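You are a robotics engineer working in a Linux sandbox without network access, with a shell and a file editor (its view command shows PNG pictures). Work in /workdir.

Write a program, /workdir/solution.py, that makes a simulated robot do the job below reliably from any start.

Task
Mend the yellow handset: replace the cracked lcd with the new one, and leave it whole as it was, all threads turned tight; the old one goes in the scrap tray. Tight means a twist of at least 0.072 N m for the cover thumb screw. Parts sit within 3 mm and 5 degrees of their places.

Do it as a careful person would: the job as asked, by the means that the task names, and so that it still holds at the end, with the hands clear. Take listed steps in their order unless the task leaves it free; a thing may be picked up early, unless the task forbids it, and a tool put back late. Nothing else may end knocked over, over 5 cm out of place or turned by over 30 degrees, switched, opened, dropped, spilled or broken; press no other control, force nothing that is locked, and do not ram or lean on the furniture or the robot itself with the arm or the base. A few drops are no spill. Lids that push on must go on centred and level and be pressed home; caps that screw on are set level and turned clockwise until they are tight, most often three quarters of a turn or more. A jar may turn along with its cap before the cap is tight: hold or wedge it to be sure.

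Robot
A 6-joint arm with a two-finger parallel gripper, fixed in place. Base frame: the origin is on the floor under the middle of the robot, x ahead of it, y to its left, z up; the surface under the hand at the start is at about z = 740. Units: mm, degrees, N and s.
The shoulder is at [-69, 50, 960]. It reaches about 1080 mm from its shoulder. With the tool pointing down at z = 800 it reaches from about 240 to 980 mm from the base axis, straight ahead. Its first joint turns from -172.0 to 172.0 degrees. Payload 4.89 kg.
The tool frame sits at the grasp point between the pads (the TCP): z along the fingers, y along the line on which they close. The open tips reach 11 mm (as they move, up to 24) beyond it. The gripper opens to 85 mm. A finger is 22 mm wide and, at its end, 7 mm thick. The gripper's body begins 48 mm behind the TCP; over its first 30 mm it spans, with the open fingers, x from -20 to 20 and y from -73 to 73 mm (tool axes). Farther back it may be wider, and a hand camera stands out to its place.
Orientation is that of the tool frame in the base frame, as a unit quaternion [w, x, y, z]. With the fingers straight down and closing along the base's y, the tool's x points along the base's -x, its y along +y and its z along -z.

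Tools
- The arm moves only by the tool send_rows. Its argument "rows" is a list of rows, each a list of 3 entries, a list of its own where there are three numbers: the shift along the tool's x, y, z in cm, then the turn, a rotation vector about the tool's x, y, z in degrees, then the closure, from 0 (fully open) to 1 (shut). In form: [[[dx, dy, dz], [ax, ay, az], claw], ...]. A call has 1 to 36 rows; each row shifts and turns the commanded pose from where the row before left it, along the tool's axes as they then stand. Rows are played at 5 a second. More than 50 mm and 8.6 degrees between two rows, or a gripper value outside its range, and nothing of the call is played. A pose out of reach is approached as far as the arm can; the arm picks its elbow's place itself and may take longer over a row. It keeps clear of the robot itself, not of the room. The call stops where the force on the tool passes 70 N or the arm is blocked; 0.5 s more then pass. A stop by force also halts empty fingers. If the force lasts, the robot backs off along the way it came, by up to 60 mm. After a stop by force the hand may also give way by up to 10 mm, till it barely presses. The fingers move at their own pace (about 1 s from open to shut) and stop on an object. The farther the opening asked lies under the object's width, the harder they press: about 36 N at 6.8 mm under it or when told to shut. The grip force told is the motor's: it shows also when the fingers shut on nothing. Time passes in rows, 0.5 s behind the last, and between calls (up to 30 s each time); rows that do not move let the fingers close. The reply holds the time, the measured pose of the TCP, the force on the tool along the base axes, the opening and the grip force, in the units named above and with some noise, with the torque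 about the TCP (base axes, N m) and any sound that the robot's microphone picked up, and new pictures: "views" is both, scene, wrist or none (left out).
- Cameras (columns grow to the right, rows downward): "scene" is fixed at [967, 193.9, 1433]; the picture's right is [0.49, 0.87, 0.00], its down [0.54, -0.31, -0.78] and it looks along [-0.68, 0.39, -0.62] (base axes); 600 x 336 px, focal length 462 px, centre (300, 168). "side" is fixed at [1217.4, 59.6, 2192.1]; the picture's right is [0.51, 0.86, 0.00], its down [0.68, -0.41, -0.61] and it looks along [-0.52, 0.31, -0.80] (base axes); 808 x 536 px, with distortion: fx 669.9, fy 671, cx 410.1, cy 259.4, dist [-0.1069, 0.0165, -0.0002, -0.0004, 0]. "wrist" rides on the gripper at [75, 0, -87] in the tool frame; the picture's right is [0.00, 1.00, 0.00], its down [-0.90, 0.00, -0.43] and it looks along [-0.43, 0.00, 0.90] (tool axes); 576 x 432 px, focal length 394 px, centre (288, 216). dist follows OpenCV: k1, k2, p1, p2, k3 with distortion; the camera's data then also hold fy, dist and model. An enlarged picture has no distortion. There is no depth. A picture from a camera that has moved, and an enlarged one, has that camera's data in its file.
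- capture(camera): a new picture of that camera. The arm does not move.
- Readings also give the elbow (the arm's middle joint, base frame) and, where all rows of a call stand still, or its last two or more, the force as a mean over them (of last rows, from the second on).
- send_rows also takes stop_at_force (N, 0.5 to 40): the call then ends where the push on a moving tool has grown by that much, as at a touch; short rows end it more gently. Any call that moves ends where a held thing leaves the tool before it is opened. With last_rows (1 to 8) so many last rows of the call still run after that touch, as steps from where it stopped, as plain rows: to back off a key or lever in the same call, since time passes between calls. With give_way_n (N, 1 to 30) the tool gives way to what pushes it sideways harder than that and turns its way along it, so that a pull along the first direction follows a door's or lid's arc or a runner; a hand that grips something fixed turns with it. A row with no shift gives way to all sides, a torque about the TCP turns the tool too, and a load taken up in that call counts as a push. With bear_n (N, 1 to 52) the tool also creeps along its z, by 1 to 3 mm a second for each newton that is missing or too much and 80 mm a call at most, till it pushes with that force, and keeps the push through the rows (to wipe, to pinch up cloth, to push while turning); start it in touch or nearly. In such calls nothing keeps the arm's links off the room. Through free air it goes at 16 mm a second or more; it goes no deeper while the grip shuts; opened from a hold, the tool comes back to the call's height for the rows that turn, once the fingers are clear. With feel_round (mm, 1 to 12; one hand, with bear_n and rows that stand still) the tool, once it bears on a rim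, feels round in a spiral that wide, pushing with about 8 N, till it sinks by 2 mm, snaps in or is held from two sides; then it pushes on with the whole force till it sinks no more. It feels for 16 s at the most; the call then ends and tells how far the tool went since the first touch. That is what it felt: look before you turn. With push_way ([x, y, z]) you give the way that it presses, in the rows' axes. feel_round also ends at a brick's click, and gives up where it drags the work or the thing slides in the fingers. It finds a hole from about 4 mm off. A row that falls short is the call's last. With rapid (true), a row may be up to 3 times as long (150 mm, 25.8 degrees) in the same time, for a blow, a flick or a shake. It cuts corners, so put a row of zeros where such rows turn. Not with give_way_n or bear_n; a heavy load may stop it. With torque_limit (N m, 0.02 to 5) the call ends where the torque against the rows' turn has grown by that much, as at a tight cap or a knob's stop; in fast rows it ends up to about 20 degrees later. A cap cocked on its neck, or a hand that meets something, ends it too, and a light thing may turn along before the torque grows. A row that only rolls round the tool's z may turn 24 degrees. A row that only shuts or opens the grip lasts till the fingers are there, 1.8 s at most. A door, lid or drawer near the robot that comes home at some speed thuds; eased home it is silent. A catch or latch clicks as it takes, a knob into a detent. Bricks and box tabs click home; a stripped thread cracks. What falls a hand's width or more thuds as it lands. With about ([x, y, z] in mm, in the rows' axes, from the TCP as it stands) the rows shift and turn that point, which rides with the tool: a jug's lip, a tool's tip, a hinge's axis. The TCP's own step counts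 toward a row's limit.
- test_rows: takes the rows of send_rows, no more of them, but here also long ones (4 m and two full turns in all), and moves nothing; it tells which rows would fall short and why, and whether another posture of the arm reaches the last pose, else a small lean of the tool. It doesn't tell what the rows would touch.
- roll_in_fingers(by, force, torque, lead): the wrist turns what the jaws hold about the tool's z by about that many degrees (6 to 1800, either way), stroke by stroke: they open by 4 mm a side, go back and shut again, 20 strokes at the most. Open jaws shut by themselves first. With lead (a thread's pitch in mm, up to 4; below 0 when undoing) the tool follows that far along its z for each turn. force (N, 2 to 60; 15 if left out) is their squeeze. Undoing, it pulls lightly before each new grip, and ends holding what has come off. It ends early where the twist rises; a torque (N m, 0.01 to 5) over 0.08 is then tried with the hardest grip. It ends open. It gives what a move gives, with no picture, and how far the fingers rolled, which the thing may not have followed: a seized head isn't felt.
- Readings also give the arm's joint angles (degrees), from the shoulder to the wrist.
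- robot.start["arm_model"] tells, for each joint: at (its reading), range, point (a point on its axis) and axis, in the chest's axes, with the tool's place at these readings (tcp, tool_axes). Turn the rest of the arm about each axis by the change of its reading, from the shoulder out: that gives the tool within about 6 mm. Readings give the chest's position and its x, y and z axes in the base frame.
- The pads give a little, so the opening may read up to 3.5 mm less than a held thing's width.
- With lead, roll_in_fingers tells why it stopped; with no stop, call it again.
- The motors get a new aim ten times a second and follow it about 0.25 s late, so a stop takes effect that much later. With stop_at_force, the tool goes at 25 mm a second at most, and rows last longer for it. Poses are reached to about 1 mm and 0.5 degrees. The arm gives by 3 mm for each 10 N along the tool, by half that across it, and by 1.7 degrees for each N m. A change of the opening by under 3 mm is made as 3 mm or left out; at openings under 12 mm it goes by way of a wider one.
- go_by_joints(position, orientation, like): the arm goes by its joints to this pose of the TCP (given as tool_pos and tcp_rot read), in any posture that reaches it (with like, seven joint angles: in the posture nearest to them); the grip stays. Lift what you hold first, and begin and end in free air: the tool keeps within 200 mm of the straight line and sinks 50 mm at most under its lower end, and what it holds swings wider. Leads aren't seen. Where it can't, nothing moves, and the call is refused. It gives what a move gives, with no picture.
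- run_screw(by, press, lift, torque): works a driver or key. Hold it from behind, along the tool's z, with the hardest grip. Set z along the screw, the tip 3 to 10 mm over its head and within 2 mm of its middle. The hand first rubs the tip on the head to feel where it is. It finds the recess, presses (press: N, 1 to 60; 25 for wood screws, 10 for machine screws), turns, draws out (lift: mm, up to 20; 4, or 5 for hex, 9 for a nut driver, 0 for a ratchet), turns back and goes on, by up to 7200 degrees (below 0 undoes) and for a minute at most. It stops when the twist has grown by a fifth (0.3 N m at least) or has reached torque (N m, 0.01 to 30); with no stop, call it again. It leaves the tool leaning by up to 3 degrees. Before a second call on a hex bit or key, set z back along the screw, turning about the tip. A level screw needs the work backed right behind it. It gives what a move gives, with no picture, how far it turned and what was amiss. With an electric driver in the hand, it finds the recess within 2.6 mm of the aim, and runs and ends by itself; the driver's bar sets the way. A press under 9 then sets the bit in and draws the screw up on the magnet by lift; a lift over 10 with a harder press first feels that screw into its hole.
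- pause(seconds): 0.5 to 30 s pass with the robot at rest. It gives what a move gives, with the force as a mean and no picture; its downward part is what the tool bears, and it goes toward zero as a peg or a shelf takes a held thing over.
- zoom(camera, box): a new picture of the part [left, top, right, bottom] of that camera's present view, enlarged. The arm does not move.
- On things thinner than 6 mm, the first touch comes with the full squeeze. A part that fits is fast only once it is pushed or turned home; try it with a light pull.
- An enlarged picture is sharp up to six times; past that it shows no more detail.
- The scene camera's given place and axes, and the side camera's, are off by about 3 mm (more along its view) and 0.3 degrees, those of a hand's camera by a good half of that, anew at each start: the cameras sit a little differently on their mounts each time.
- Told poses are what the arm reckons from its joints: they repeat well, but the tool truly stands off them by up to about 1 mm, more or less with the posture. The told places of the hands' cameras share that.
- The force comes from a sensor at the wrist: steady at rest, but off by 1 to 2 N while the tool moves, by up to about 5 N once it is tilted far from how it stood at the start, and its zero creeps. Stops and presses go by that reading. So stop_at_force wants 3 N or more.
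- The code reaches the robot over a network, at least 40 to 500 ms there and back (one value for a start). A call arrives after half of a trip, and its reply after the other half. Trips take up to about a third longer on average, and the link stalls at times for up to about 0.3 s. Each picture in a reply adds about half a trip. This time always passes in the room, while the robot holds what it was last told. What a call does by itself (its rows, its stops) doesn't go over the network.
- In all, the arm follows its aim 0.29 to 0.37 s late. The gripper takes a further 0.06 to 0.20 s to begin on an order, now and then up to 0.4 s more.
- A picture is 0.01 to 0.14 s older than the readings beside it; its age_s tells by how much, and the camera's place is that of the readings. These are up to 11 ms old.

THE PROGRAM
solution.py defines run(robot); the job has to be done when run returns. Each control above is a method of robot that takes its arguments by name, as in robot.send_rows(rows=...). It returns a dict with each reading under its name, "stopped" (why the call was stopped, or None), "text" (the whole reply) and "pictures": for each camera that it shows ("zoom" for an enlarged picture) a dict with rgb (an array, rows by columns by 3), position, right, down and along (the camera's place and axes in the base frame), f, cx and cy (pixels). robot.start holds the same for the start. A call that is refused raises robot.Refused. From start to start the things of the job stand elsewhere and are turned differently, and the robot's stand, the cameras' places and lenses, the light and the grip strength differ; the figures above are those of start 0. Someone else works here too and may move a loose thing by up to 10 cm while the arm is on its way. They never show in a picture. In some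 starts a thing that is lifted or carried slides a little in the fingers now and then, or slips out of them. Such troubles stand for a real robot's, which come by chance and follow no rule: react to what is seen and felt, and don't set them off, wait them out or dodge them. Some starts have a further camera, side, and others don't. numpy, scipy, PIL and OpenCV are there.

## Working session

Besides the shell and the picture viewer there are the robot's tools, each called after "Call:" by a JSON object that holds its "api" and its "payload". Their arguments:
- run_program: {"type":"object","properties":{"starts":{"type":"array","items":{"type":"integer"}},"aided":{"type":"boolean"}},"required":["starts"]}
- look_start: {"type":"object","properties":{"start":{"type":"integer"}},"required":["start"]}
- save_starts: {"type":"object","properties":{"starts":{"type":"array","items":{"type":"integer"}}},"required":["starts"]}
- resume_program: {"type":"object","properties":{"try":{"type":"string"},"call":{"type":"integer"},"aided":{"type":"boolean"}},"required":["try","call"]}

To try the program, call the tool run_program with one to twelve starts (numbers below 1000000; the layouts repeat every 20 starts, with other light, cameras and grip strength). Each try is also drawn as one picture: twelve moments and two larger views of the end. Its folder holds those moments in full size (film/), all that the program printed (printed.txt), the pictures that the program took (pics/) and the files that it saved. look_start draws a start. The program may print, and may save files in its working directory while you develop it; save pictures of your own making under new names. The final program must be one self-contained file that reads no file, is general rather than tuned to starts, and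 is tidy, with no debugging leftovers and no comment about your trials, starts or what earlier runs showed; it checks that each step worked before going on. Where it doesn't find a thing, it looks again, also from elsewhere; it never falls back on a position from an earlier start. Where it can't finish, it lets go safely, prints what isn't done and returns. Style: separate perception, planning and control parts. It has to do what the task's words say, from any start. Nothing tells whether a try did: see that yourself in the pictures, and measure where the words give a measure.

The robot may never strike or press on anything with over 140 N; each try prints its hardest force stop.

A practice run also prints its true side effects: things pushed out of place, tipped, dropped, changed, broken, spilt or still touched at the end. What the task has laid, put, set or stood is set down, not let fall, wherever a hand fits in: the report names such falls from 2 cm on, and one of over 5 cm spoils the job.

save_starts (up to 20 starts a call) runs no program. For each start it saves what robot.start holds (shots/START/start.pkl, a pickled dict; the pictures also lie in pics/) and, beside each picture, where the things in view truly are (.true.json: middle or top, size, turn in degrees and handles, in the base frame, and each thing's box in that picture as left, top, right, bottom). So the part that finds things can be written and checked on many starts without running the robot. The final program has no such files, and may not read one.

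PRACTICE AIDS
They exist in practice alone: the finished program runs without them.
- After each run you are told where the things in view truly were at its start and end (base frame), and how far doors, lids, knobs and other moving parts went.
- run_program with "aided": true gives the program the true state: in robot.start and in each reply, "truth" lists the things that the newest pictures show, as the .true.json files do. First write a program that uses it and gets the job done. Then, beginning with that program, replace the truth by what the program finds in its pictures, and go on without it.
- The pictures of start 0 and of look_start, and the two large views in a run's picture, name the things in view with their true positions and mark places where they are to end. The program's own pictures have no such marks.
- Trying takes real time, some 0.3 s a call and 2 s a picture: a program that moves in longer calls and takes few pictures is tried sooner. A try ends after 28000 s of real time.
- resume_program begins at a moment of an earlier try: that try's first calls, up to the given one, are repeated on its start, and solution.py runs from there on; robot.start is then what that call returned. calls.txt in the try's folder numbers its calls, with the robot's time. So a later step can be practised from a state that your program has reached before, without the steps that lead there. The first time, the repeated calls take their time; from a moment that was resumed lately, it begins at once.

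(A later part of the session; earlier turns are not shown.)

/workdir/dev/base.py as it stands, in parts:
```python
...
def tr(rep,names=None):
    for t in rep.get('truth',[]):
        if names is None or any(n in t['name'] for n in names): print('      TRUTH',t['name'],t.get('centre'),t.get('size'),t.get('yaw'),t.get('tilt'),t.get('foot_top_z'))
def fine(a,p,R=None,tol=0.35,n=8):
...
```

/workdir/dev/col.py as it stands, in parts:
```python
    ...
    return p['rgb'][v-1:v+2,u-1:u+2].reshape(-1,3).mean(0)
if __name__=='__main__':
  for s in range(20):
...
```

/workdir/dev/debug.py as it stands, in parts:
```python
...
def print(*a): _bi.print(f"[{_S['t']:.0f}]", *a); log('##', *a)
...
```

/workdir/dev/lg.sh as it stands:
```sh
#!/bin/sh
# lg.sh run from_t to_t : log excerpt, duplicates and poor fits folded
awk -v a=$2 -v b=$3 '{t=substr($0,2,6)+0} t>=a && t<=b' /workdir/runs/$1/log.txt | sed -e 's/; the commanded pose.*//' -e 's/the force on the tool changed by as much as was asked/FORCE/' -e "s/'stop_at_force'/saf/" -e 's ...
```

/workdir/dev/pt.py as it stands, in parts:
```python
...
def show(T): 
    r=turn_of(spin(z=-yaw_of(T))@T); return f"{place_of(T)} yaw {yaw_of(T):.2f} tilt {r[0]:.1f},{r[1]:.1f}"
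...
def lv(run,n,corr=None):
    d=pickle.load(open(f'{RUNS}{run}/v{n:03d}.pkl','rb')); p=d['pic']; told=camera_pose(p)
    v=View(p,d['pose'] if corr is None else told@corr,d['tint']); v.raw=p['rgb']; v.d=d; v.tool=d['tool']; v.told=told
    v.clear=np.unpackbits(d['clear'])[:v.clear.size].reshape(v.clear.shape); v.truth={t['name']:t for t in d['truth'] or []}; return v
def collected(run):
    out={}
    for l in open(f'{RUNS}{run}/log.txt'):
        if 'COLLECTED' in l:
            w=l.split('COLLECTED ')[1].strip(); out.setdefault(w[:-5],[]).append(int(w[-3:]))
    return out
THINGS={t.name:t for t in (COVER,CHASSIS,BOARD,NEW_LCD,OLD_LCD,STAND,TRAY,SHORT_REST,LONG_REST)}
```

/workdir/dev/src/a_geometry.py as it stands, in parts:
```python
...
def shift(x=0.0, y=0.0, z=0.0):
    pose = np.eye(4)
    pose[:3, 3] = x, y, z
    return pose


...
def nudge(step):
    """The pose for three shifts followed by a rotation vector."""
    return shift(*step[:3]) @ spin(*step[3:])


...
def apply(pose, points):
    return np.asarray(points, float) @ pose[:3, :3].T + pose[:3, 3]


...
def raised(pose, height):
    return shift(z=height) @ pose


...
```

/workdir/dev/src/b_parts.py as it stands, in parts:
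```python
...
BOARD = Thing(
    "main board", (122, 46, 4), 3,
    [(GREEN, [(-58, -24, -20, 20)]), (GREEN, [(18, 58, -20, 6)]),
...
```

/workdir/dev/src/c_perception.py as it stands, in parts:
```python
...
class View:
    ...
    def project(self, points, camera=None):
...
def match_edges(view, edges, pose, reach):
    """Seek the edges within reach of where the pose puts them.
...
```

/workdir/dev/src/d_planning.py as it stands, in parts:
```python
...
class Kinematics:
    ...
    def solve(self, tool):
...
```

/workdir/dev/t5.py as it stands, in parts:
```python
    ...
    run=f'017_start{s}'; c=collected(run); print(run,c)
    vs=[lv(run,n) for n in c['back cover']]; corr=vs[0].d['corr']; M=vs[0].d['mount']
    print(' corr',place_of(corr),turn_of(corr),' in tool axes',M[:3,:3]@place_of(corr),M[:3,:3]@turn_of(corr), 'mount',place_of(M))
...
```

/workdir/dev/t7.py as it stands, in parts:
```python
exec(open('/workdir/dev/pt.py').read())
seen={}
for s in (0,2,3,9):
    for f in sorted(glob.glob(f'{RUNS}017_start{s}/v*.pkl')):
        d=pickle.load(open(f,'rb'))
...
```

View /workdir/pics/m1.png

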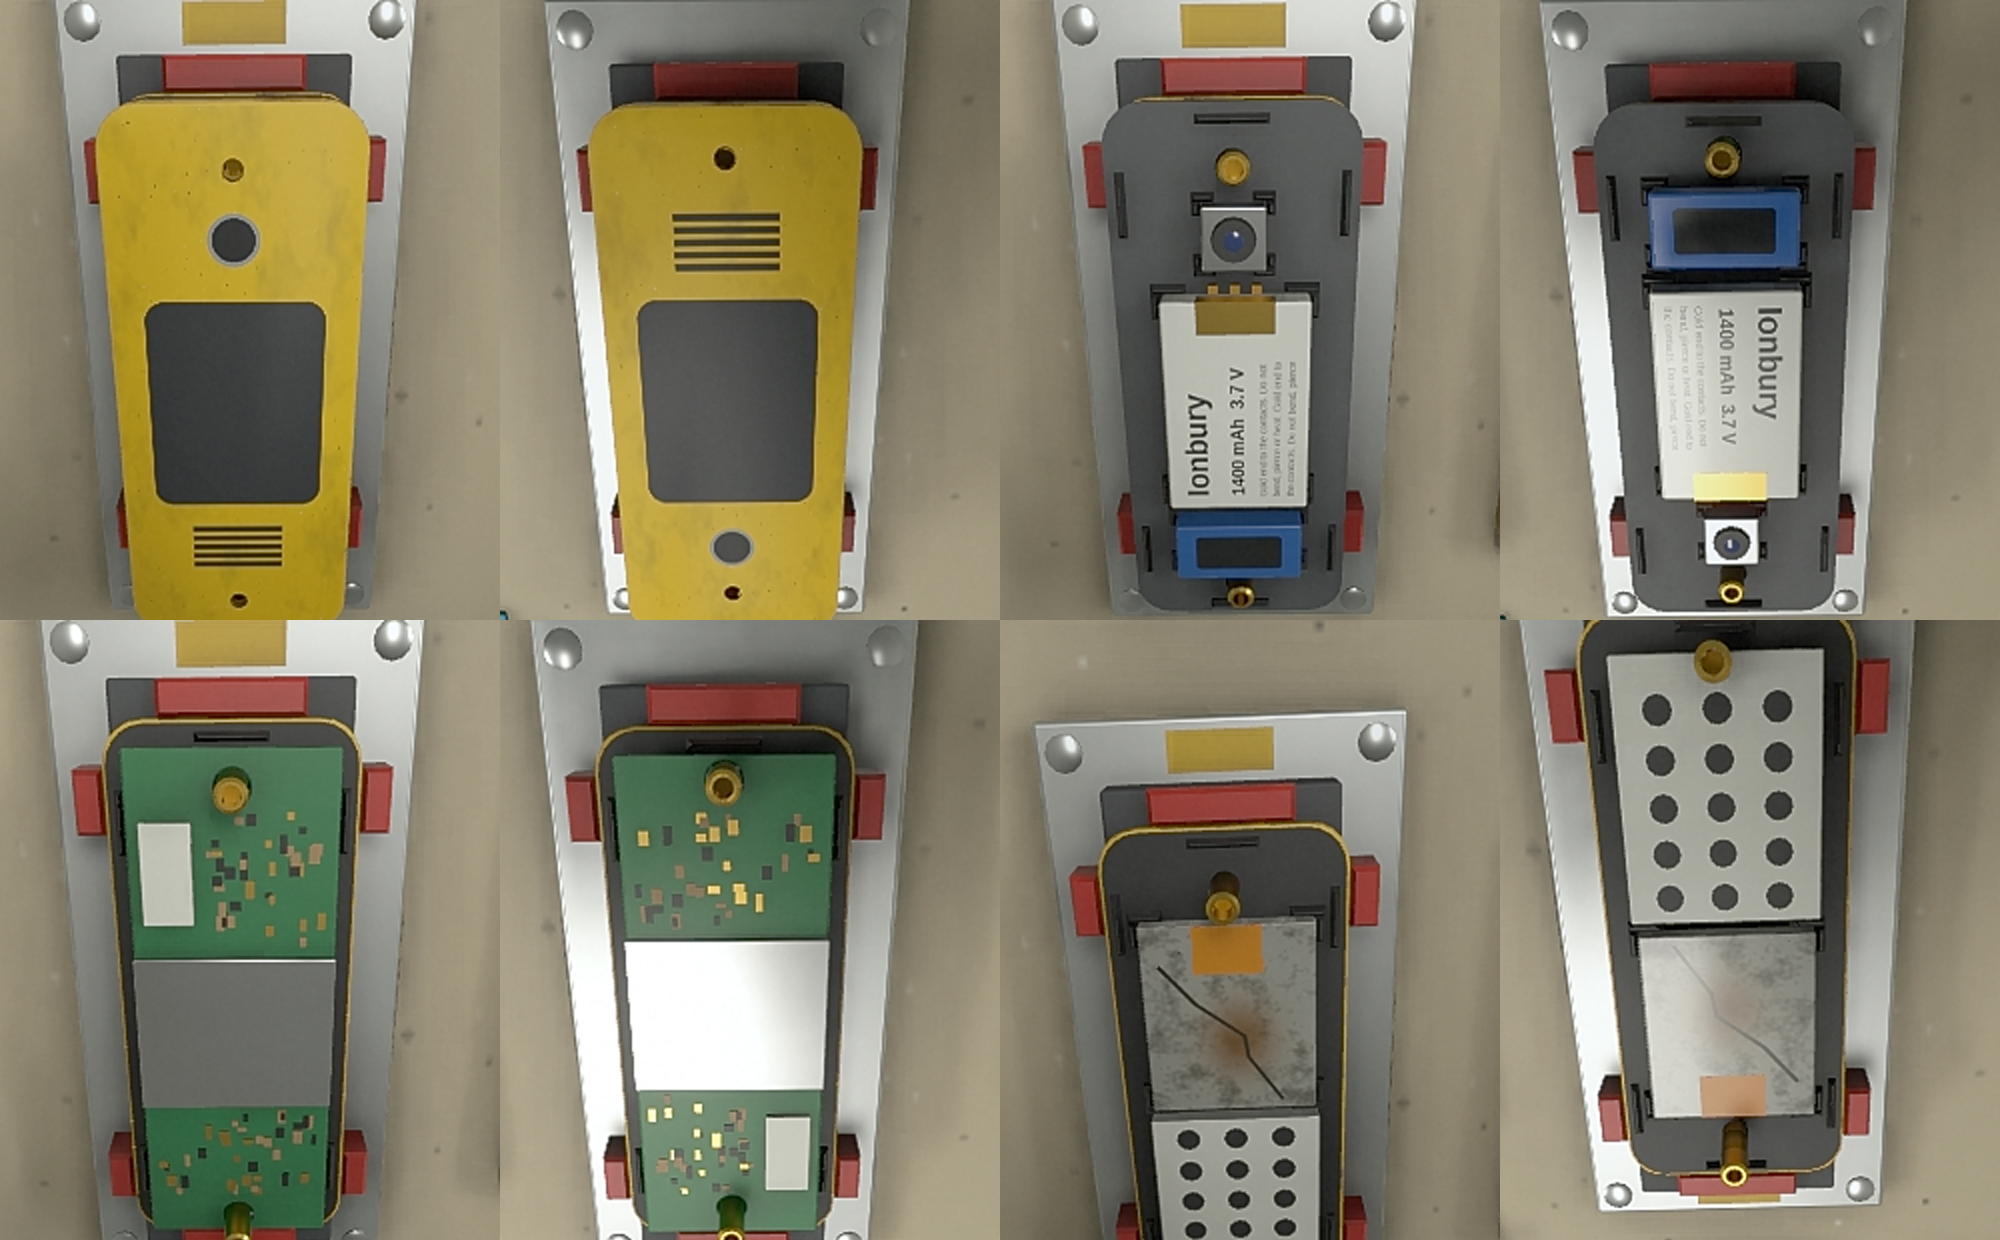

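```bash
cd /workdir; cat > dev/ba.py <<'EOF'
exec(open('/workdir/dev/pt.py').read())
from scipy.optimize import least_squares
import re
def groups(th):
    E=th.edges; keys=[]; 
    for p,n,m in zip(E.points,E.normals,E.mixes):
        keys.append((round(float(n[0])),round(float(n[1])),round(float(p@n),1),float(p[2]),tuple(m)) if max(abs(n))>0.99999 else None)
    # circles: runs of None (with stray axis-aligned samples)
    for i in range(len(keys)):
        if keys[i] is None or (keys.count(keys[i])==1): keys[i]=('circ',float(E.points[i,2]),tuple(E.mixes[i]))
    uniq=list(dict.fromkeys(keys)); return uniq,np.array([uniq.index(k) for k in keys])
def run_ba(sets,fixz=()):
    """sets: list of (thing, run, [views], pose guess, zfixed)"""
    things=list(dict.fromkeys(s[0] for s in sets)); G={t:groups(t) for t in things}
    runs=list(dict.fromkeys(s[1] for s in sets)); idx={}; n=0
    for t in things: idx[t]=n; n+=3*len(G[t][0])
    for r in runs: idx[r]=n; n+=6
    for i in range(len(sets)): idx[i]=n; n+=6
    sig=np.zeros(n)
    for t in things:
        for j,k in enumerate(G[t][0]):
            outline=k[0]!='circ' and (abs(abs(k[2])-t.size[0]/2)<.01 and k[0] or abs(abs(k[2])-t.size[1]/2)<.01 and k[1])
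            sig[idx[t]+3*j:idx[t]+3*j+3]=(.1 if outline else 1.5,2,1.5 if k[0]=='circ' else 1e-3)
    for r in runs: sig[idx[r]:idx[r]+6]=2,2,2,.2,.2,.2
    for i,s in enumerate(sets): sig[idx[i]:idx[i]+6]=20,20,s[4],.05,.05,20
    def model(t,x):
        g=x[idx[t]:idx[t]+3*len(G[t][0])].reshape(-1,3)[G[t][1]]; E=t.edges
        return E.points+g[:,:1]*E.normals+np.c_[g[:,2],0*g[:,0],g[:,1]]
    x=np.zeros(n)
    for reach in (2.5,1.2,0.8,0.8):
        M=[]
        for i,(t,r,vs,g,_) in enumerate(sets):
            P=model(t,x); E=Edges(P,t.edges.normals,t.edges.mixes,t.edges.walls)
            for v in vs:
                v.pose=v.told@v.d['corr']@nudge(x[idx[r]:idx[r]+6]) if v.d['handset'] is not None else v.told@CORR[r]@nudge(x[idx[r]:idx[r]+6])
                pts,tg,ac,_=match_edges(v,E,g@nudge(x[idx[i]:idx[i]+6]),reach)
                ids=np.array([int(np.argmin(np.abs(P-p).sum(1))) for p in pts],int); M.append((i,v,ids,tg,ac))
        def res(x,split=False):
            Ps={t:model(t,x) for t in things}; out=[]
            cs={r:CORR[r]@nudge(x[idx[r]:idx[r]+6]) for r in runs}; Ts=[s[3]@nudge(x[idx[i]:idx[i]+6]) for i,s in enumerate(sets)]
            for i,v,ids,tg,ac in M:
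                t,r=sets[i][:2]; out.append(((v.project(apply(Ts[i],Ps[t][ids]),v.told@cs[r])-tg)*ac).sum(1))
            return out if split else np.concatenate(out)
        noise=.3*reach
        for it in range(3):
            m=res(x); J=np.array([res(x+.01*u)-m for u in np.eye(n)]).T/.01
            w=(noise*(1+(m/noise)**2))**-2/25
            x=x-np.linalg.solve(J.T@(J*w[:,None])+np.diag(sig**-2),J.T@(w*m)+x/sig**2)
    out=res(x,True)
    for t in things:
        print(t.name)
        for j,k in enumerate(G[t][0]):
            m=np.concatenate([o[G[t][1][ids]==j] for (i,v,ids,_,_),o in zip(M,out) if sets[i][0] is t]); d=x[idx[t]+3*j:idx[t]+3*j+3]
            print('  ',str(k[:-1]).ljust(26),f"out {d[0]:+.2f} z {(k[1] if k[0]=='circ' else k[3])+d[1]:.2f} dx {d[2]:+.2f} n {len(m)} mad {np.median(np.abs(m)) if len(m) else 0:.2f}")
    for r in runs: print(r,'corr',x[idx[r]:idx[r]+6])
    for i,s in enumerate(sets): print(s[0].name,s[1],show(inv(HS[s[1]])@s[3]@nudge(x[idx[i]:idx[i]+6])))
    return x
CORR={};HS={}
if __name__=='__main__':
    sets=[]
    for s in (0,2,3,9):
        run=f'017_start{s}'; c=collected(run); v=lv(run,c['back cover'][0]); CORR[run]=v.d['corr']; H=HS[run]=v.d['handset']
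        for name,ns in c.items():
            t=THINGS[name]; ns=ns+[ns[-1]+1]*(name!='old LCD' and name!='new LCD')
            vs=[lv(run,n) for n in ns]
            if name=='back cover': vs+=[lv(run,n) for n in (3,4,5,ns[-1]+1)]
            g=vs[0].d['poses'][name] if name=='new LCD' else H@shift(*t.seat)
            popped=s in(0,9) and name in('main board','old LCD')
            if popped: g=raised(g,1.5)
            print(run,name,[ (k,tt['foot_top_z']) for k,tt in vs[0].truth.items() if name.lower().replace('old','cracked') in k])
            sets.append((t,run,vs,g,2 if popped else .2))
    run_ba(sets)
EOF
time python dev/ba.py
```

```text
017_start0 back cover [('handset back cover', [773.0, 783.0])]
017_start0 chassis [('handset chassis', [761.0, 775.0])]
017_start0 main board [('handset main board', [767.0, 771.0])]
017_start0 old LCD [('cracked lcd', [762.0, 767.0])]
017_start2 back cover [('handset back cover', [773.0, 783.0])]
017_start2 chassis [('handset chassis', [761.0, 775.0])]
017_start2 main board [('handset main board', [766.0, 770.0])]
017_start2 old LCD [('cracked lcd', [761.0, 766.0])]
017_start3 back cover [('handset back cover', [773.0, 783.0])]
017_start3 chassis [('handset chassis', [761.0, 775.0])]
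017_start3 main board [('handset main board', [766.0, 770.0])]
017_start9 back cover [('handset back cover', [773.0, 783.0])]
017_start9 chassis [('handset chassis', [761.0, 775.0])]
017_start9 main board [('handset main board', [767.0, 771.0])]
017_start9 old LCD [('cracked lcd', [762.0, 767.0])]
017_start9 new LCD [('new lcd', [740.0, 745.0])]
back cover
   (0, 1, 20.2, 11.0)         out -0.10 z 11.38 dx -0.00 n 792 mad 0.08
   (1, 0, 26.1, 11.0)         out -0.90 z 11.47 dx -0.00 n 576 mad 0.12
   (0, -1, 20.2, 11.0)        out +0.03 z 11.49 dx +0.00 n 792 mad 0.10
   (-1, 0, 26.1, 11.0)        out +0.38 z 11.37 dx -0.00 n 576 mad 0.12
   (0, 1, 28.0, 11.0)         out -0.06 z 10.92 dx +0.00 n 1596 mad 0.10
   (1, 0, 66.0, 11.0)         out +0.00 z 11.04 dx +0.00 n 581 mad 0.15
   (0, -1, 28.0, 11.0)        out -0.04 z 10.86 dx -0.00 n 1363 mad 0.11
   (-1, 0, 66.0, 11.0)        out -0.01 z 11.18 dx +0.00 n 415 mad 0.13
   ('circ', 11.0)             out +0.25 z 11.53 dx -0.56 n 1080 mad 0.11
   (1, 0, -32.8, 11.0)        out -0.20 z 11.44 dx -0.00 n 432 mad 0.13
   (-1, 0, 44.9, 11.0)        out +0.24 z 11.54 dx -0.00 n 432 mad 0.10
chassis
   (0, 1, 28.0, 11.0)         out +0.01 z 11.81 dx -0.00 n 740 mad 0.10
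   (1, 0, 66.0, 11.0)         out +0.01 z 11.87 dx +0.00 n 209 mad 0.20
   (0, -1, 28.0, 11.0)        out +0.00 z 12.14 dx -0.00 n 774 mad 0.11
   (-1, 0, 66.0, 11.0)        out +0.01 z 12.10 dx -0.00 n 112 mad 0.19
   (0, 1, 17.0, 19.3)         out -0.08 z 19.39 dx +0.00 n 416 mad 0.08
   (0, -1, 17.0, 19.3)        out +0.22 z 19.29 dx +0.00 n 416 mad 0.19
   (-1, 0, 27.5, 19.3)        out +0.35 z 19.69 dx -0.00 n 204 mad 0.07
   (0, 1, 16.0, 20.0)         out -0.11 z 19.77 dx -0.00 n 128 mad 0.09
   (1, 0, -33.0, 20.0)        out -0.27 z 19.89 dx -0.00 n 128 mad 0.11
   (0, -1, 16.0, 20.0)        out +0.23 z 19.52 dx +0.00 n 128 mad 0.10
   (-1, 0, 49.0, 20.0)        out +0.08 z 20.05 dx -0.00 n 192 mad 0.07
   (0, 1, 7.0, 20.0)          out -0.26 z 18.85 dx -0.00 n 112 mad 0.20
   (1, 0, 46.0, 20.0)         out -0.62 z 18.77 dx -0.00 n 112 mad 0.17
   (0, -1, 7.0, 20.0)         out -0.09 z 19.20 dx +0.00 n 105 mad 0.12
   (-1, 0, -32.0, 20.0)       out -0.01 z 19.74 dx +0.00 n 35 mad 0.12
main board
   (0, 1, 23.0, 2.0)          out +0.06 z 2.15 dx -0.00 n 678 mad 0.11
   (0, -1, 23.0, 2.0)         out +0.06 z 1.32 dx +0.00 n 685 mad 0.09
   (-1, 0, 61.0, 2.0)         out -0.02 z 2.24 dx +0.00 n 426 mad 0.09
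   (1, 0, 61.0, 2.0)          out -0.02 z 2.13 dx -0.00 n 445 mad 0.11
   (1, 0, 16.0, 4.0)          out +0.45 z 5.20 dx +0.00 n 322 mad 0.17
   (-1, 0, 22.0, 4.0)         out +0.35 z 4.31 dx -0.00 n 279 mad 0.14
   (0, 1, 19.7, 4.0)          out +0.45 z 4.16 dx -0.00 n 192 mad 0.06
   (1, 0, 46.0, 4.0)          out +0.17 z 4.12 dx +0.00 n 120 mad 0.08
   (0, -1, -8.7, 4.0)         out -0.30 z 3.78 dx +0.00 n 180 mad 0.05
   (-1, 0, -24.0, 4.0)        out -0.07 z 4.53 dx +0.00 n 60 mad 0.05
old LCD
   (0, 1, 8.0, 5.0)           out +0.14 z 5.23 dx +0.00 n 72 mad 0.09
   (0, -1, 8.0, 5.0)          out +0.03 z 5.19 dx +0.00 n 72 mad 0.06
   (-1, 0, -12.1, 5.0)        out +0.18 z 5.22 dx -0.00 n 108 mad 0.06
   (0, 1, 20.0, 5.0)          out +0.01 z 5.16 dx +0.00 n 216 mad 0.10
   (1, 0, 23.5, 5.0)          out +0.02 z 4.94 dx +0.00 n 189 mad 0.09
   (0, -1, 20.0, 5.0)         out +0.01 z 4.97 dx -0.00 n 216 mad 0.08
   (-1, 0, 23.5, 5.0)         out +0.02 z 4.79 dx -0.00 n 189 mad 0.08
new LCD
   ('circ', 5.0)              out -0.06 z 5.09 dx +0.33 n 148 mad 0.07
   (0, 1, 8.0, 5.0)           out +0.03 z 5.26 dx -0.00 n 24 mad 0.03
   (0, -1, 8.0, 5.0)          out +0.03 z 5.27 dx -0.00 n 24 mad 0.06
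   (-1, 0, -12.1, 5.0)        out -0.03 z 5.00 dx +0.00 n 36 mad 0.07
   (1, 0, 23.5, 5.0)          out -0.00 z 5.12 dx -0.00 n 36 mad 0.07
   (0, 1, 20.0, 5.0)          out -0.00 z 4.73 dx -0.00 n 48 mad 0.12
   (1, 0, 23.5, 5.0)          out -0.00 z 4.87 dx -0.00 n 33 mad 0.07
   (0, -1, 20.0, 5.0)         out -0.00 z 4.86 dx +0.00 n 48 mad 0.04
   (-1, 0, 23.5, 5.0)         out -0.00 z 4.45 dx +0.00 n 42 mad 0.04
017_start0 corr [ 0.24 -0.4   1.31 -0.09 -0.07  0.05]
017_start2 corr [ 0.46 -0.3   1.11 -0.06 -0.1  -0.04]
017_start3 corr [-0.01  0.07  1.75  0.01 -0.02 -0.01]
017_start9 corr [ 0.15 -0.07  1.12 -0.02 -0.08 -0.06]
back cover 017_start0 [ 0.45 -0.2  32.08] yaw -0.01 tilt 0.0,-0.0
chassis 017_start0 [ 0.29 -0.18 20.94] yaw -0.07 tilt -0.0,0.0
main board 017_start0 [ 0.53 -0.83 27.05] yaw 0.18 tilt 0.0,-0.0
old LCD 017_start0 [22.95  0.03 22.35] yaw 0.06 tilt 0.0,-0.0
back cover 017_start2 [-0.11  0.   32.01] yaw 0.07 tilt -0.0,0.0
chassis 017_start2 [ 0.05  0.34 21.03] yaw -0.00 tilt 0.0,-0.0
main board 017_start2 [ 0.39 -0.04 25.96] yaw 0.04 tilt -0.0,0.0
old LCD 017_start2 [22.51  0.01 21.01] yaw 0.01 tilt -0.0,-0.0
back cover 017_start3 [ 0.41  0.09 31.89] yaw 0.07 tilt 0.0,-0.0
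chassis 017_start3 [ 0.14  0.59 21.05] yaw 0.01 tilt 0.0,0.0
main board 017_start3 [ 0.53  0.02 26.07] yaw 0.04 tilt 0.0,0.0
back cover 017_start9 [ 0.25  0.02 32.05] yaw -0.03 tilt 0.0,0.0
chassis 017_start9 [ 0.3  -0.12 20.97] yaw 0.10 tilt 0.0,-0.0
main board 017_start9 [ 0.77 -0.74 26.62] yaw 0.21 tilt -0.0,0.0
old LCD 017_start9 [22.72 -0.03 22.24] yaw 0.42 tilt -0.0,0.0
new LCD 017_start9 [281.68  70.34  -0.  ] yaw -0.02 tilt -0.0,-0.0
real	0m19.922s
user	0m20.149s
sys	0m1.571s
```

```bash
cd /workdir; dev/lg.sh 017_start3 452 478 0.7 | cut -c1-170; echo; dev/lg.sh 017_start9 488 560 0.7 | cut -c1-170
```

```text
[ 452.0 c232] r1 p=[103.0, 753.4, 802.4] j6=121.3 F=[0.3, -0.3, 0.3] Tz=0.01 gap=57.2 ff=0.0
[ 454.6 c233] r9 {saf: 4} p=[103.1, 753.1, 788.6] j6=121.3 F=[0.1, -0.4, 0.4] Tz=0.03 gap=57.2 ff=0.0
[ 456.7 c234] r1 p=[103.1, 753.0, 788.8] j6=121.7 F=[0.0, 0.0, 0.2] Tz=0.02 gap=46.1 ff=21.0
[ 458.9 c235] r7 {saf: 15} p=[103.0, 753.1, 810.8] j6=121.7 F=[0.2, -0.4, -0.8] Tz=-0.01 gap=46.1 ff=21.1
[ 458.9 c235] > check_load
[ 458.9 c236] view v049 wrist
[ 458.9 c236] fit main board ['v049'] [103.53 753.16 788.73] y-45.01 t0.4,-0.0 sup 0.76 seen 0.81
[ 458.9 c236] < check_load [-0.23 -0.64 21.72] y-0.27 t-0.8,-0.1 
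[ 458.9 c236] > plan_spot main board [-0.23 -0.64 21.72] y-0.27 t-0.8,-0.1 [102.56 752.36 789.08] y-45.01 t0.3,-0.0
[ 458.9 c236] < plan_spot [187.97 521.09 739.84] y-45.01 t0.0,0.0 truth [103.0, 753.0, 790.0] y-45.0 t0
[ 458.9 c236] > set_down [187.97 521.09 739.84] y-45.01 t0.0,0.0 739.8376116289994
[ 461.7 c237] r16 p=[157.4, 606.4, 810.4] j6=113.5 F=[-0.1, -0.4, -0.6] Tz=0.01 gap=39.2 ff=0.1 stopped in row 10: the held thing left the tool
[ 461.7 c237] ## While taking off the main board: it slipped out of the fingers.
[ 461.7 c237] > make_safe
[ 462.9 c238] r1 p=[157.5, 606.1, 810.5] j6=113.5 F=[-0.1, -0.2, -0.4] Tz=0.01 gap=50.4 ff=0.1
[ 464.3 c239] r3 p=[157.2, 606.2, 840.5] j6=113.5 F=[-0.1, -0.1, -1.0] Tz=-0.01 gap=50.4 ff=0.0
[ 464.3 c239] > lay_aside main board
[ 464.3 c239] > locate main board
[ 466.3 c240] r3 p=[149.1, 614.2, 848.0] j6=114.6 F=[0.5, -0.6, -0.9] Tz=0.0 gap=85.1 ff=0.0
[ 466.3 c241] view v050 wrist
[ 468.0 c242] r3 p=[105.4, 614.5, 847.8] j6=118.5 F=[0.4, -0.2, -0.8] Tz=0.0 gap=85.1 ff=0.0
[ 468.0 c243] view v051 wrist
[ 470.0 c244] r5 p=[168.9, 677.7, 848.1] j6=114.9 F=[0.0, -0.5, -0.1] Tz=0.0 gap=85.1 ff=0.0
[ 470.0 c245] view v052 wrist
[ 470.0 c245] fit main board ['v051', 'v052'] [142.87 638.87 746.48] y-40.10 t14.0,0.2 sup 0.79 seen 0.74
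[ 470.0 c245] fit main board ['v051', 'v052'] [142.87 638.88 746.48] y-40.10 t14.0,0.2 sup 0.79 seen 0.74
[ 470.0 c245] fit main board ['v051', 'v052'] [142.87 638.87 746.46] y-40.09 t14.0,0.1 sup 0.79 seen 0.74
[ 470.0 c245] fit main board ['v051', 'v052'] [142.43 638.82 747.78] y-39.88 t14.3,1.2 sup 0.75 seen 0.74
[ 470.0 c245] fit main board ['v051', 'v052'] [142.87 638.88 746.51] y-40.10 t14.1,0.2 sup 0.79 seen 0.74
[ 470.0 c245] fit main board ['v051', 'v052'] [142.31 638.79 748.07] y-39.82 t14.5,1.5 sup 0.74 seen 0.74
[ 470.0 c245] fit short parts rest ['v051', 'v052'] [227.74 607.75 740.41] y44.98 t-0.0,0.1 sup 0.95 seen 0.55
[ 470.0 c245] < locate [142.87 638.87 746.48] y-40.10 t14.0,0.2 truth [142.0, 638.0, 747.0] y-40.0 t13
[ 470.0 c245] > plan_grip main board [142.87 638.87 746.48] y-40.10 t14.0,0.2 -45.01425304390374
[ 470.0 c245] ## While taking off the main board: there is no room for the fingers at the main board.
[ 470.0 c245] > make_safe
[ 473.4 c246] r1 p=[169.0, 677.9, 848.1] j6=114.9 F=[0.1, -0.5, -0.4] Tz=0.01 gap=85.1 ff=0.0
[ 475.1 c247] r4 p=[168.9, 677.9, 878.5] j6=114.9 F=[-0.1, -0.4, -0.8] Tz=-0.02 gap=85.1 ff=0.1
[ 475.1 c247] > lay_aside main board
[ 475.1 c247] > locate main board
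[ 476.8 c248] r4 p=[133.1, 645.4, 855.0] j6=111.9 F=[0.4, -0.2, -0.5] Tz=0.0 gap=85.1 ff=0.0
[ 476.8 c249] view v053 wrist
[ 476.8 c249] fit main board ['v053'] [142.83 638.85 746.73] y-40.24 t14.2,0.6 sup 0.81 seen 0.86
[ 476.8 c249] fit main board ['v053'] [142.86 638.79 746.34] y-40.14 t14.1,0.3 sup 0.82 seen 0.86
[ 476.8 c249] < locate [142.86 638.79 746.34] y-40.14 t14.1,0.3 truth [142.0, 638.0, 747.0] y-40.0 t13
[ 476.8 c249] > plan_grip main board [142.86 638.79 746.34] y-40.14 t14.1,0.3 -40.0975707305907
[ 476.8 c249] ## While taking off the main board: there is no room for the fingers at the main board.
[ 476.8 c249] > make_safe

[ 489.4 c264] r13 p=[676.3, 180.9, 829.6] j6=134.9 F=[-0.5, -0.1, -0.5] Tz=0.01 gap=84.8 ff=0.0
[ 489.4 c265] view v063 wrist
[ 489.4 c265] COLLECTED new LCD v063
[ 489.4 c265] > put_in new LCD
[ 489.4 c265] > locate new LCD
[ 491.8 c266] r7 p=[675.8, 192.2, 850.0] j6=95.4 F=[-0.2, -0.1, -1.0] Tz=-0.01 gap=84.8 ff=0.0
[ 491.8 c267] view v064 wrist
[ 491.8 c267] fit new LCD ['v064'] [674.63 179.19 740.22] y-89.97 t0.9,0.5 sup 0.96 seen 0.87
[ 491.8 c267] fit new LCD ['v064'] [674.58 179.32 740.48] y-90.05 t0.1,0.1 sup 0.96 seen 0.87
[ 491.8 c267] < locate [674.58 179.32 740.48] y-90.05 t0.1,0.1 truth [675.0, 179.0, 742.0] y-90.0 t0
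[ 491.8 c267] > plan_grip new LCD [674.58 179.32 740.48] y-90.05 t0.1,0.1 -90.07615644541528
[ 491.8 c267] < plan_grip Grip([ 0. 0. 23.44] y-0.00 t0.0,-0.0 w40 o51) truth [675.0, 179.0, 742.0] y-90.0 t0
[ 491.8 c267] > pick new LCD Grip([ 0. 0. 23.44] y-0.00 t0.0,-0.0 w40 o51)
[ 494.4 c268] r4 p=[674.7, 179.1, 793.2] j6=94.3 F=[0.0, 0.2, -0.1] Tz=0.0 gap=50.8 ff=0.0
[ 494.4 c268] > confirm new LCD
[ 494.4 c269] view v065 wrist
[ 494.4 c269] fit new LCD ['v065'] [674.39 179.3 740.56] y-90.17 t0.1,0.2 sup 0.93 seen 0.87
[ 494.4 c269] < confirm [674.39 179.3 740.56] y-90.17 t0.1,0.2 truth [675.0, 179.0, 742.0] y-90.0 t0
[ 494.4 c269] > settle [674.33 179.19 778. ] y-90.17 t0.1,0.2
[ 495.8 c270] r2 p=[674.4, 179.3, 776.8] j6=94.3 F=[-0.2, 0.3, -0.3] Tz=0.0 gap=50.8 ff=0.1
[ 498.3 c271] r9 {saf: 4} p=[674.2, 179.4, 763.2] j6=94.3 F=[0.0, 0.1, -0.3] Tz=0.03 gap=50.8 ff=0.0
[ 500.3 c272] r1 p=[674.3, 179.4, 763.3] j6=94.3 F=[0.0, 0.1, 0.3] Tz=0.02 gap=40.0 ff=29.9
[ 502.4 c273] r7 {saf: 15} p=[674.0, 179.3, 785.4] j6=94.3 F=[0.4, 0.4, -1.5] Tz=-0.01 gap=40.0 ff=30.3
[ 502.4 c273] > check_load
[ 502.4 c274] view v066 wrist
[ 502.4 c274] fit new LCD ['v066'] [672.81 180.02 763.57] y-90.45 t0.0,0.5 sup 0.78 seen 0.62
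[ 502.4 c274] < check_load [ 1.66 0.37 21.99] y0.23 t-0.1,0.3 
[ 506.9 c275] r17 p=[603.8, 437.9, 812.2] j6=117.5 F=[-0.4, -0.6, -0.7] Tz=0.0 gap=40.0 ff=29.9
[ 506.9 c275] > check_load
[ 506.9 c276] view v067 wrist
[ 506.9 c276] fit new LCD ['v067'] [602.57 438.24 789.61] y-90.20 t0.2,0.2 sup 0.83 seen 0.62
[ 506.9 c276] < check_load [ 1.25 0.42 22.6 ] y0.45 t-0.3,0.1 
[ 506.9 c276] > settle [603.97 438.07 794.33] y-89.63 t-0.3,-0.1
[ 508.5 c277] r3 p=[603.8, 437.8, 793.3] j6=117.5 F=[-0.1, -0.7, -0.8] Tz=0.0 gap=40.0 ff=29.5
[ 511.5 c278] r13 {saf: 7} p=[604.0, 437.9, 788.7] j6=117.3 F=[-0.5, 0.3, 0.6] Tz=-0.01 gap=40.0 ff=30.0 stopped in row 12: FORCE
[ 511.5 c278] > settle [603.96 437.07 794.33] y-89.63 t-0.3,-0.1
[ 512.4 c279] r1 p=[603.2, 436.8, 793.6] j6=117.2 F=[0.0, 0.8, -1.1] Tz=0.0 gap=40.0 ff=30.3
[ 513.4 c280] r1 p=[604.3, 437.1, 794.7] j6=117.2 F=[-0.4, 0.5, -1.0] Tz=-0.01 gap=40.0 ff=30.3
[ 517.2 c281] r14 {saf: 7} p=[604.8, 437.6, 785.9] j6=117.4 F=[0.6, 0.6, 0.5] Tz=-0.01 gap=40.0 ff=29.6 stopped in row 14: FORCE
[ 517.2 c281] > settle [603.97 439.07 794.33] y-89.63 t-0.3,-0.1
[ 518.3 c282] r2 p=[603.2, 439.3, 793.7] j6=117.2 F=[-0.1, 0.1, -1.2] Tz=-0.01 gap=40.0 ff=30.3
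[ 519.3 c283] r1 p=[603.4, 439.2, 794.6] j6=117.7 F=[-0.1, 0.2, -1.0] Tz=-0.01 gap=40.0 ff=29.7
[ 520.2 c284] r1 p=[604.8, 438.6, 794.5] j6=117.1 F=[-0.5, 0.2, -0.6] Tz=-0.01 gap=40.0 ff=29.8
[ 521.2 c285] r1 p=[603.4, 439.4, 794.4] j6=117.7 F=[0.3, 0.3, -1.1] Tz=-0.01 gap=40.0 ff=30.5
[ 524.0 c286] r13 {saf: 7} p=[604.2, 439.8, 789.1] j6=117.7 F=[-0.3, 0.4, 0.8] Tz=0.0 gap=40.0 ff=30.0 stopped in row 11: FORCE
[ 524.0 c286] > settle [604.97 438.07 794.33] y-89.63 t-0.3,-0.1
[ 525.0 c287] r1 p=[604.1, 438.5, 794.1] j6=117.1 F=[-0.1, -0.2, -1.2] Tz=-0.01 gap=40.0 ff=30.1
[ 525.9 c288] r1 p=[605.6, 437.9, 793.9] j6=117.5 F=[0.0, 0.2, -0.6] Tz=-0.02 gap=40.0 ff=30.1
[ 526.9 c289] r1 p=[605.5, 437.9, 794.0] j6=117.5 F=[0.2, 0.4, -0.8] Tz=-0.01 gap=40.0 ff=29.7
[ 527.8 c290] r1 p=[604.2, 438.6, 794.2] j6=117.1 F=[0.0, 0.4, -1.2] Tz=0.0 gap=40.0 ff=29.8
[ 531.0 c291] r14 {saf: 7} p=[604.4, 438.9, 788.8] j6=117.1 F=[0.5, 0.3, 0.7] Tz=0.0 gap=40.0 ff=29.9 stopped in row 13: FORCE
[ 531.0 c291] > settle [602.97 438.08 794.33] y-89.63 t-0.3,-0.1
[ 532.0 c292] r1 p=[602.1, 438.0, 793.9] j6=117.1 F=[-0.2, -0.3, -0.9] Tz=-0.02 gap=40.0 ff=29.6
[ 532.9 c293] r1 p=[602.9, 438.2, 793.5] j6=117.6 F=[0.0, 0.3, -0.7] Tz=0.0 gap=40.0 ff=29.9
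[ 535.8 c294] r13 {saf: 7} p=[603.1, 438.4, 788.7] j6=117.6 F=[0.2, -0.2, 0.4] Tz=-0.01 gap=40.0 ff=30.2 stopped in row 11: FORCE
[ 535.8 c294] > let_go
[ 537.1 c295] r1 p=[603.1, 438.4, 788.7] j6=117.6 F=[0.4, -0.2, 0.5] Tz=-0.01 gap=50.8 ff=0.0
[ 538.5 c296] r3 p=[603.5, 438.6, 818.1] j6=117.6 F=[-0.2, -0.4, -1.4] Tz=-0.03 gap=50.8 ff=0.0
[ 538.5 c296] > locate new LCD
[ 540.1 c297] r4 p=[603.1, 451.3, 876.1] j6=119.3 F=[0.1, 0.4, -1.2] Tz=-0.01 gap=84.8 ff=0.1
[ 540.1 c298] view v068 wrist
[ 540.1 c298] fit new LCD ['v068'] [601.57 439.35 765.53] y-89.84 t-4.1,1.1 sup 1.00 seen 0.87
[ 540.1 c298] fit new LCD ['v068'] [601.79 439.47 765.81] y-89.75 t-0.3,0.3 sup 0.96 seen 0.87
[ 540.1 c298] < locate [601.79 439.47 765.81] y-89.75 t-0.3,0.3 truth [602.0, 438.0, 766.0] y-90.0 t5
[ 540.1 c298] ## While fitting the new LCD: the new LCD is not down in its seat.
[ 540.1 c298] > make_safe
[ 541.3 c299] r1 p=[603.2, 451.3, 876.0] j6=119.2 F=[-0.1, 0.1, -1.5] Tz=-0.01 gap=84.8 ff=0.1
[ 542.9 c300] r4 p=[602.9, 451.1, 905.7] j6=119.2 F=[-0.4, 0.2, -1.3] Tz=-0.01 gap=84.8 ff=0.1
[ 542.9 c300] > put_in new LCD
[ 542.9 c300] > locate new LCD
[ 544.2 c301] r3 p=[602.0, 451.1, 875.7] j6=118.8 F=[0.0, 0.4, -0.1] Tz=0.01 gap=84.8 ff=0.1
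[ 544.2 c302] view v069 wrist
[ 544.2 c302] fit new LCD ['v069'] [601.63 439.49 765.94] y-89.88 t-4.1,1.0 sup 1.00 seen 0.87
[ 544.2 c302] fit new LCD ['v069'] [601.84 439.34 765.7 ] y-89.81 t-0.4,0.3 sup 0.94 seen 0.87
[ 544.2 c302] < locate [601.84 439.34 765.7 ] y-89.81 t-0.4,0.3 truth [602.0, 438.0, 766.0] y-90.0 t5
[ 544.2 c302] > plan_grip new LCD [601.84 439.34 765.7 ] y-89.81 t-0.4,0.3 -90.07615644541528
[ 544.2 c302] < plan_grip Grip([ 0. 0. 23.44] y-0.00 t0.0,-0.0 w40 o51) truth [602.0, 438.0, 766.0] y-90.0 t5
[ 544.2 c302] > pick new LCD Grip([ 0. 0. 23.44] y-0.00 t0.0,-0.0 w40 o51)
[ 546.7 c303] r4 p=[601.4, 438.8, 819.2] j6=117.7 F=[0.3, 0.5, -0.3] Tz=0.0 gap=50.8 ff=0.1
[ 546.7 c303] > confirm new LCD
[ 546.7 c304] view v070 wrist
[ 546.7 c304] fit new LCD ['v070'] [601.65 439.06 765.7 ] y-89.79 t-0.5,0.3 sup 0.94 seen 0.87
[ 546.7 c304] < confirm [601.65 439.06 765.7 ] y-89.79 t-0.5,0.3 truth [602.0, 438.0, 766.0] y-90.0 t5
[ 546.7 c304] > settle [601.99 438.85 803.14] y-89.79 t-0.5,0.3
[ 548.4 c305] r3 p=[601.5, 439.0, 802.9] j6=117.7 F=[-0.3, -0.1, -0.7] Tz=0.0 gap=50.8 ff=0.1
[ 549.3 c306] r1 p=[601.5, 439.0, 803.0] j6=117.7 F=[-0.2, 0.2, -0.8] Tz=-0.01 gap=50.8 ff=0.2
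[ 550.3 c307] r1 p=[602.7, 439.4, 803.1] j6=117.7 F=[-0.4, -0.1, 0.0] Tz=-0.02 gap=50.8 ff=0.0
[ 551.2 c308] r1 p=[601.5, 439.0, 803.2] j6=117.7 F=[0.2, 0.1, -0.7] Tz=-0.02 gap=50.8 ff=0.1
[ 553.8 c309] r9 {saf: 4} p=[601.7, 439.0, 789.8] j6=117.2 F=[-0.5, 0.1, -0.7] Tz=0.0 gap=50.8 ff=0.0
[ 555.1 c310] r1 p=[601.1, 439.1, 791.9] j6=117.3 F=[-4.2, -0.9, 5.7] Tz=-0.02 gap=32.4 ff=4.2
[ 555.1 c310] ## While fitting the new LCD: the fingers did not get hold of the new LCD.
[ 555.1 c310] > make_safe
[ 557.1 c311] r1 p=[600.8, 439.2, 792.3] j6=117.3 F=[-0.4, 0.5, -1.1] Tz=-0.02 gap=43.6 ff=0.0
[ 558.6 c312] r4 p=[602.0, 438.5, 819.7] j6=117.2 F=[-0.2, 0.1, -0.6] Tz=-0.01 gap=43.6 ff=0.1
[ 558.6 c312] > put_in new LCD
[ 558.6 c312] > locate new LCD
```

View /workdir/runs/017_start3/film.png

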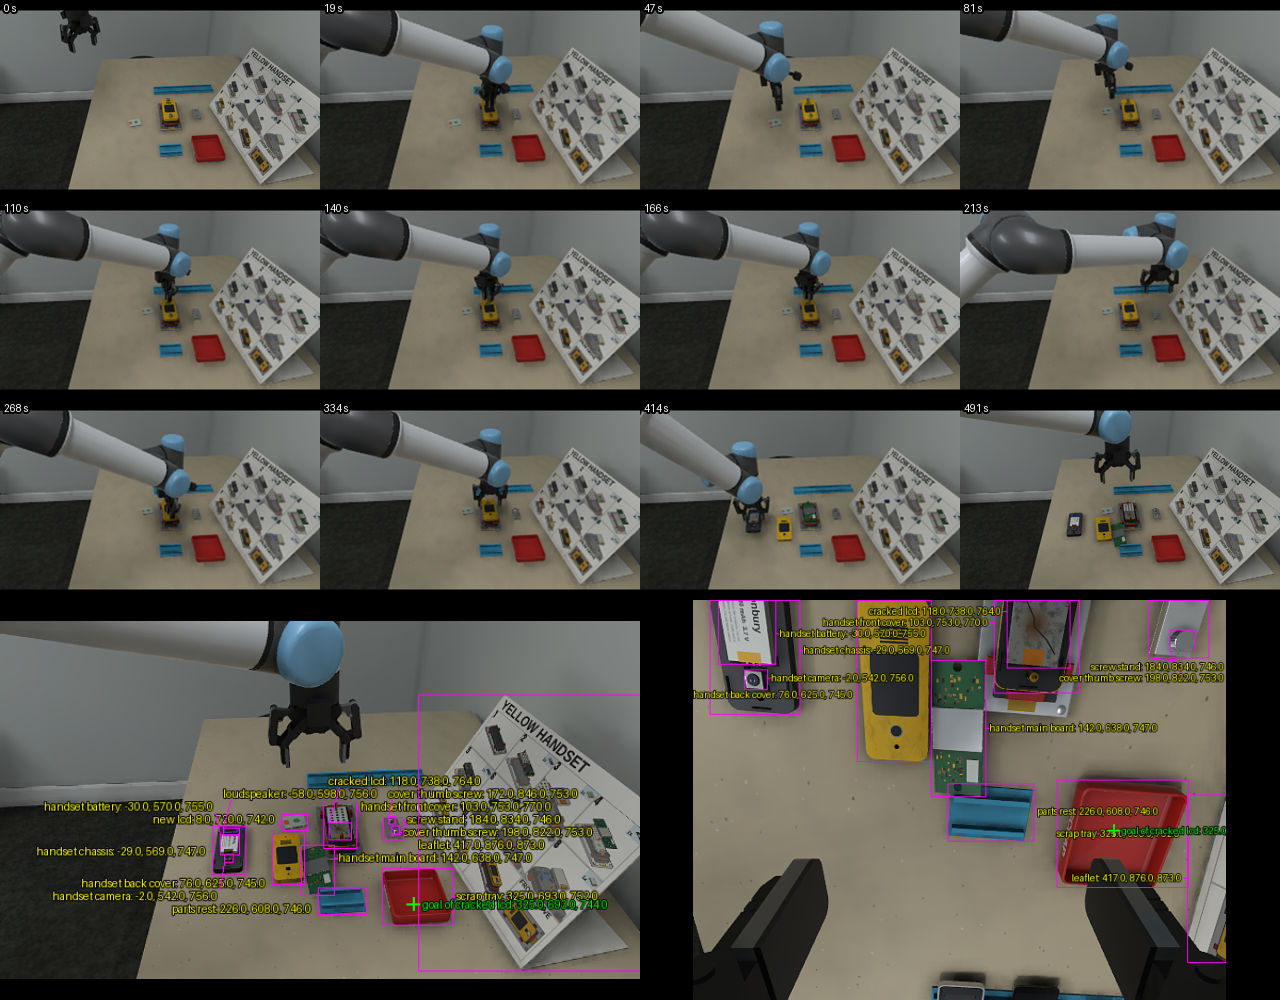

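```bash
cd /workdir; cat > solution.py <<'EOF'
import numpy as np
def run(robot):
    def go(rows,**k):
        r=robot.send_rows(rows=rows,**k)
        ex=[l for l in r['text'].split('\n') if not l.startswith(('t:', 'tool_pos', 'tcp_rot', 'wrist_force', 'torque:', 'finger_', 'elbow', 'chest', 'joint', 'mean force'))]
        print(r['t'],k,r['tool_pos'],r['wrist_force'],r['finger_gap'],ex); return r
    Z=[0,0,0]
    if robot.start['finger_gap']>50:
        c=1-12/85
        go([[Z,Z,c]]); go([[[0,0,1],Z,c]]*2)
        for f in (10,20,32): go([[Z,Z,c]]*8,bear_n=f)
        go([[[0,0,-1],Z,c]]*4)
        r=robot.capture(camera='wrist'); print([(t['name'],t['centre'],t.get('foot_top_z')) for t in r['truth'] if 'cover' in t['name'] or 'board' in t['name']])
    else:
        c=1-34/85
        go([[[-0.12,-0.1,0.3],Z,c]])
        go([[Z,Z,c]]*4,bear_n=8,feel_round=3)
        go([[Z,Z,c]]*2)
        go([[Z,Z,1-51/85]]); go([[[0,0,-1],Z,1-51/85]]*4)
        r=robot.capture(camera='wrist'); print([(t['name'],t['centre'],t.get('tilt')) for t in r['truth'] if 'cover' in t['name'] or 'lcd' in t['name']])
EOF
```

```text
(no output)
```

Call:
{"api": "resume_program", "payload": {"try": "017_start0", "call": 239, "aided": true}}

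```text
start 0: the program ran to its end; ended at 439 s after 7 calls; force stops 0; side effects: none; picture: runs/019_start0/film.png
truly, at the start (base frame, mm): new lcd middle [498.0, 438.0, 754.0], turned 159.0 degrees; handset chassis middle [390.0, 555.0, 768.0], turned 0.0 degrees; handset back cover middle [390.0, 555.0, 778.0], turned 0.0 degrees; handset front cover middle [390.0, 555.0, 770.0], turned 0.0 degrees; cover thumb screw middle [334.0, 555.0, 784.0], turned 0.0 degrees; cover thumb screw middle [443.0, 555.0, 784.0], turned 0.0 degrees; scrap top [590.0, 670.0, 744.0], turned 0.0 degrees; parts rest middle [190.0, 645.0, 746.0], turned 0.0 degrees; screw stand middle [390.0, 670.0, 746.0], turned 0.0 degrees; leaflet middle [390.0, 914.0, 873.0], turned 0.0 degrees
truly, at the end (base frame, mm): new lcd middle [497.0, 363.0, 742.0], turned 180.0 degrees; handset main board middle [391.0, 555.0, 768.0], turned 0.0 degrees; handset chassis middle [385.0, 355.0, 747.0], turned 1.0 degrees; handset battery middle [383.0, 355.0, 755.0], turned 1.0 degrees; handset back cover middle [383.0, 447.0, 745.0], turned 0.0 degrees; handset front cover middle [390.0, 555.0, 770.0], turned 0.0 degrees; loudspeaker middle [343.0, 354.0, 756.0], turned 1.0 degrees; handset camera middle [423.0, 356.0, 756.0], turned 1.0 degrees; cover thumb screw middle [374.0, 669.0, 753.0], turned 127.0 degrees; cover thumb screw middle [407.0, 669.0, 753.0], turned 133.0 degrees; scrap top [590.0, 670.0, 744.0], turned 0.0 degrees; screw stand middle [390.0, 670.0, 746.0], turned 0.0 degrees; parts rest middle [508.0, 469.0, 746.0], turned 11.0 degrees; parts rest middle [190.0, 645.0, 746.0], turned 0.0 degrees; scrap tray middle [590.0, 670.0, 752.0], turned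 0.0 degrees; leaflet middle [390.0, 914.0, 873.0], turned 0.0 degrees
429.7 {} [389.8, 552.5, 831.7] [-0.1, 0.8, 0.8] 12.0 []
430.8 {} [389.9, 552.7, 811.7] [0.5, 0.0, 0.2] 12.0 []
433.1 {'bear_n': 10} [390.0, 553.1, 794.3] [-1.8, -1.1, 10.1] 12.0 []
435.4 {'bear_n': 20} [390.2, 553.4, 794.0] [-2.9, -1.3, 21.0] 12.0 []
437.6 {'bear_n': 32} [390.3, 553.6, 793.8] [-4.8, -3.3, 31.9] 12.7 []
439.1 {} [389.9, 552.5, 820.2] [0.0, 0.0, -0.4] 12.0 []
[('handset main board', [391.0, 555.0, 768.0], [766.0, 770.0]), ('handset back cover', [383.0, 447.0, 745.0], [740.0, 751.0]), ('handset front cover', [390.0, 555.0, 770.0], [758.0, 781.0]), ('cover thumb screw', [374.0, 669.0, 753.0], [745.0, 761.0]), ('cover thumb screw', [407.0, 669.0, 753.0], [745.0, 761.0])]
```

Call:
{"api": "resume_program", "payload": {"try": "017_start9", "call": 277, "aided": true}}

```text
start 9: the program ran to its end; ended at 525 s after 6 calls; force stops 0; side effects: none; picture: runs/020_start9/film.png
truly, at the start (base frame, mm): new lcd middle [605.0, 192.0, 742.0], turned -126.0 degrees; handset chassis middle [605.0, 460.0, 768.0], turned -90.0 degrees; handset back cover middle [605.0, 460.0, 778.0], turned -90.0 degrees; handset front cover middle [605.0, 460.0, 770.0], turned -90.0 degrees; cover thumb screw middle [605.0, 516.0, 784.0], turned -90.0 degrees; cover thumb screw middle [605.0, 407.0, 784.0], turned -90.0 degrees; scrap top [497.0, 454.0, 744.0], turned 79.0 degrees; scrap tray middle [497.0, 454.0, 752.0], turned 79.0 degrees; parts rest middle [590.0, 270.0, 746.0], turned -90.0 degrees; screw stand middle [720.0, 460.0, 746.0], turned -90.0 degrees; parts rest middle [695.0, 660.0, 746.0], turned -90.0 degrees
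truly, at the end (base frame, mm): new lcd middle [604.0, 437.0, 765.0], turned -91.0 degrees; handset main board middle [379.0, 503.0, 742.0], turned -90.0 degrees; handset chassis middle [483.0, 298.0, 747.0], turned -90.0 degrees; handset battery middle [483.0, 300.0, 755.0], turned -90.0 degrees; handset back cover middle [484.0, 608.0, 745.0], turned -90.0 degrees; handset front cover middle [605.0, 460.0, 771.0], turned -91.0 degrees; loudspeaker middle [483.0, 340.0, 756.0], turned -90.0 degrees; handset camera middle [483.0, 260.0, 756.0], turned -90.0 degrees; cover thumb screw middle [720.0, 444.0, 753.0], turned 22.0 degrees; cover thumb screw middle [720.0, 477.0, 753.0], turned 34.0 degrees; cracked lcd middle [495.0, 452.0, 746.0], turned -101.0 degrees; scrap top [497.0, 454.0, 744.0], turned 79.0 degrees; scrap tray middle [497.0, 454.0, 752.0], turned 79.0 degrees; screw stand middle [720.0, 460.0, 746.0], turned -90.0 degrees; parts rest middle [590.0, 270.0, 746.0], turned -90.0 degrees; parts rest middle [695.0, 660.0, 746.0], turned -90.0 degrees
509.4 {} [602.6, 437.6, 791.2] [0.0, 0.1, -0.5] 40.0 []
520.5 {'bear_n': 8, 'feel_round': 3} [604.3, 437.6, 786.2] [1.1, 0.7, 1.0] 40.0 ['the tool went since the first touch: [1.4, -0.2, -2.3]', 'stopped in row 4: it sank and bears again, or is held from two sides; the commanded pose is now the measured one']
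521.7 {} [604.3, 437.5, 786.3] [1.0, 0.9, -0.1] 40.0 []
523.0 {} [604.3, 437.5, 786.3] [-0.4, -0.3, -0.5] 50.8 []
524.6 {} [603.5, 437.2, 825.8] [-0.3, 0.0, -0.8] 50.8 []
[('new lcd', [604.0, 437.0, 765.0], 0), ('handset back cover', [484.0, 608.0, 745.0], 0), ('handset front cover', [605.0, 460.0, 771.0], 0), ('cover thumb screw', [720.0, 444.0, 753.0], 0), ('cover thumb screw', [720.0, 477.0, 753.0], 0), ('cracked lcd', [495.0, 452.0, 746.0], 0)]
```

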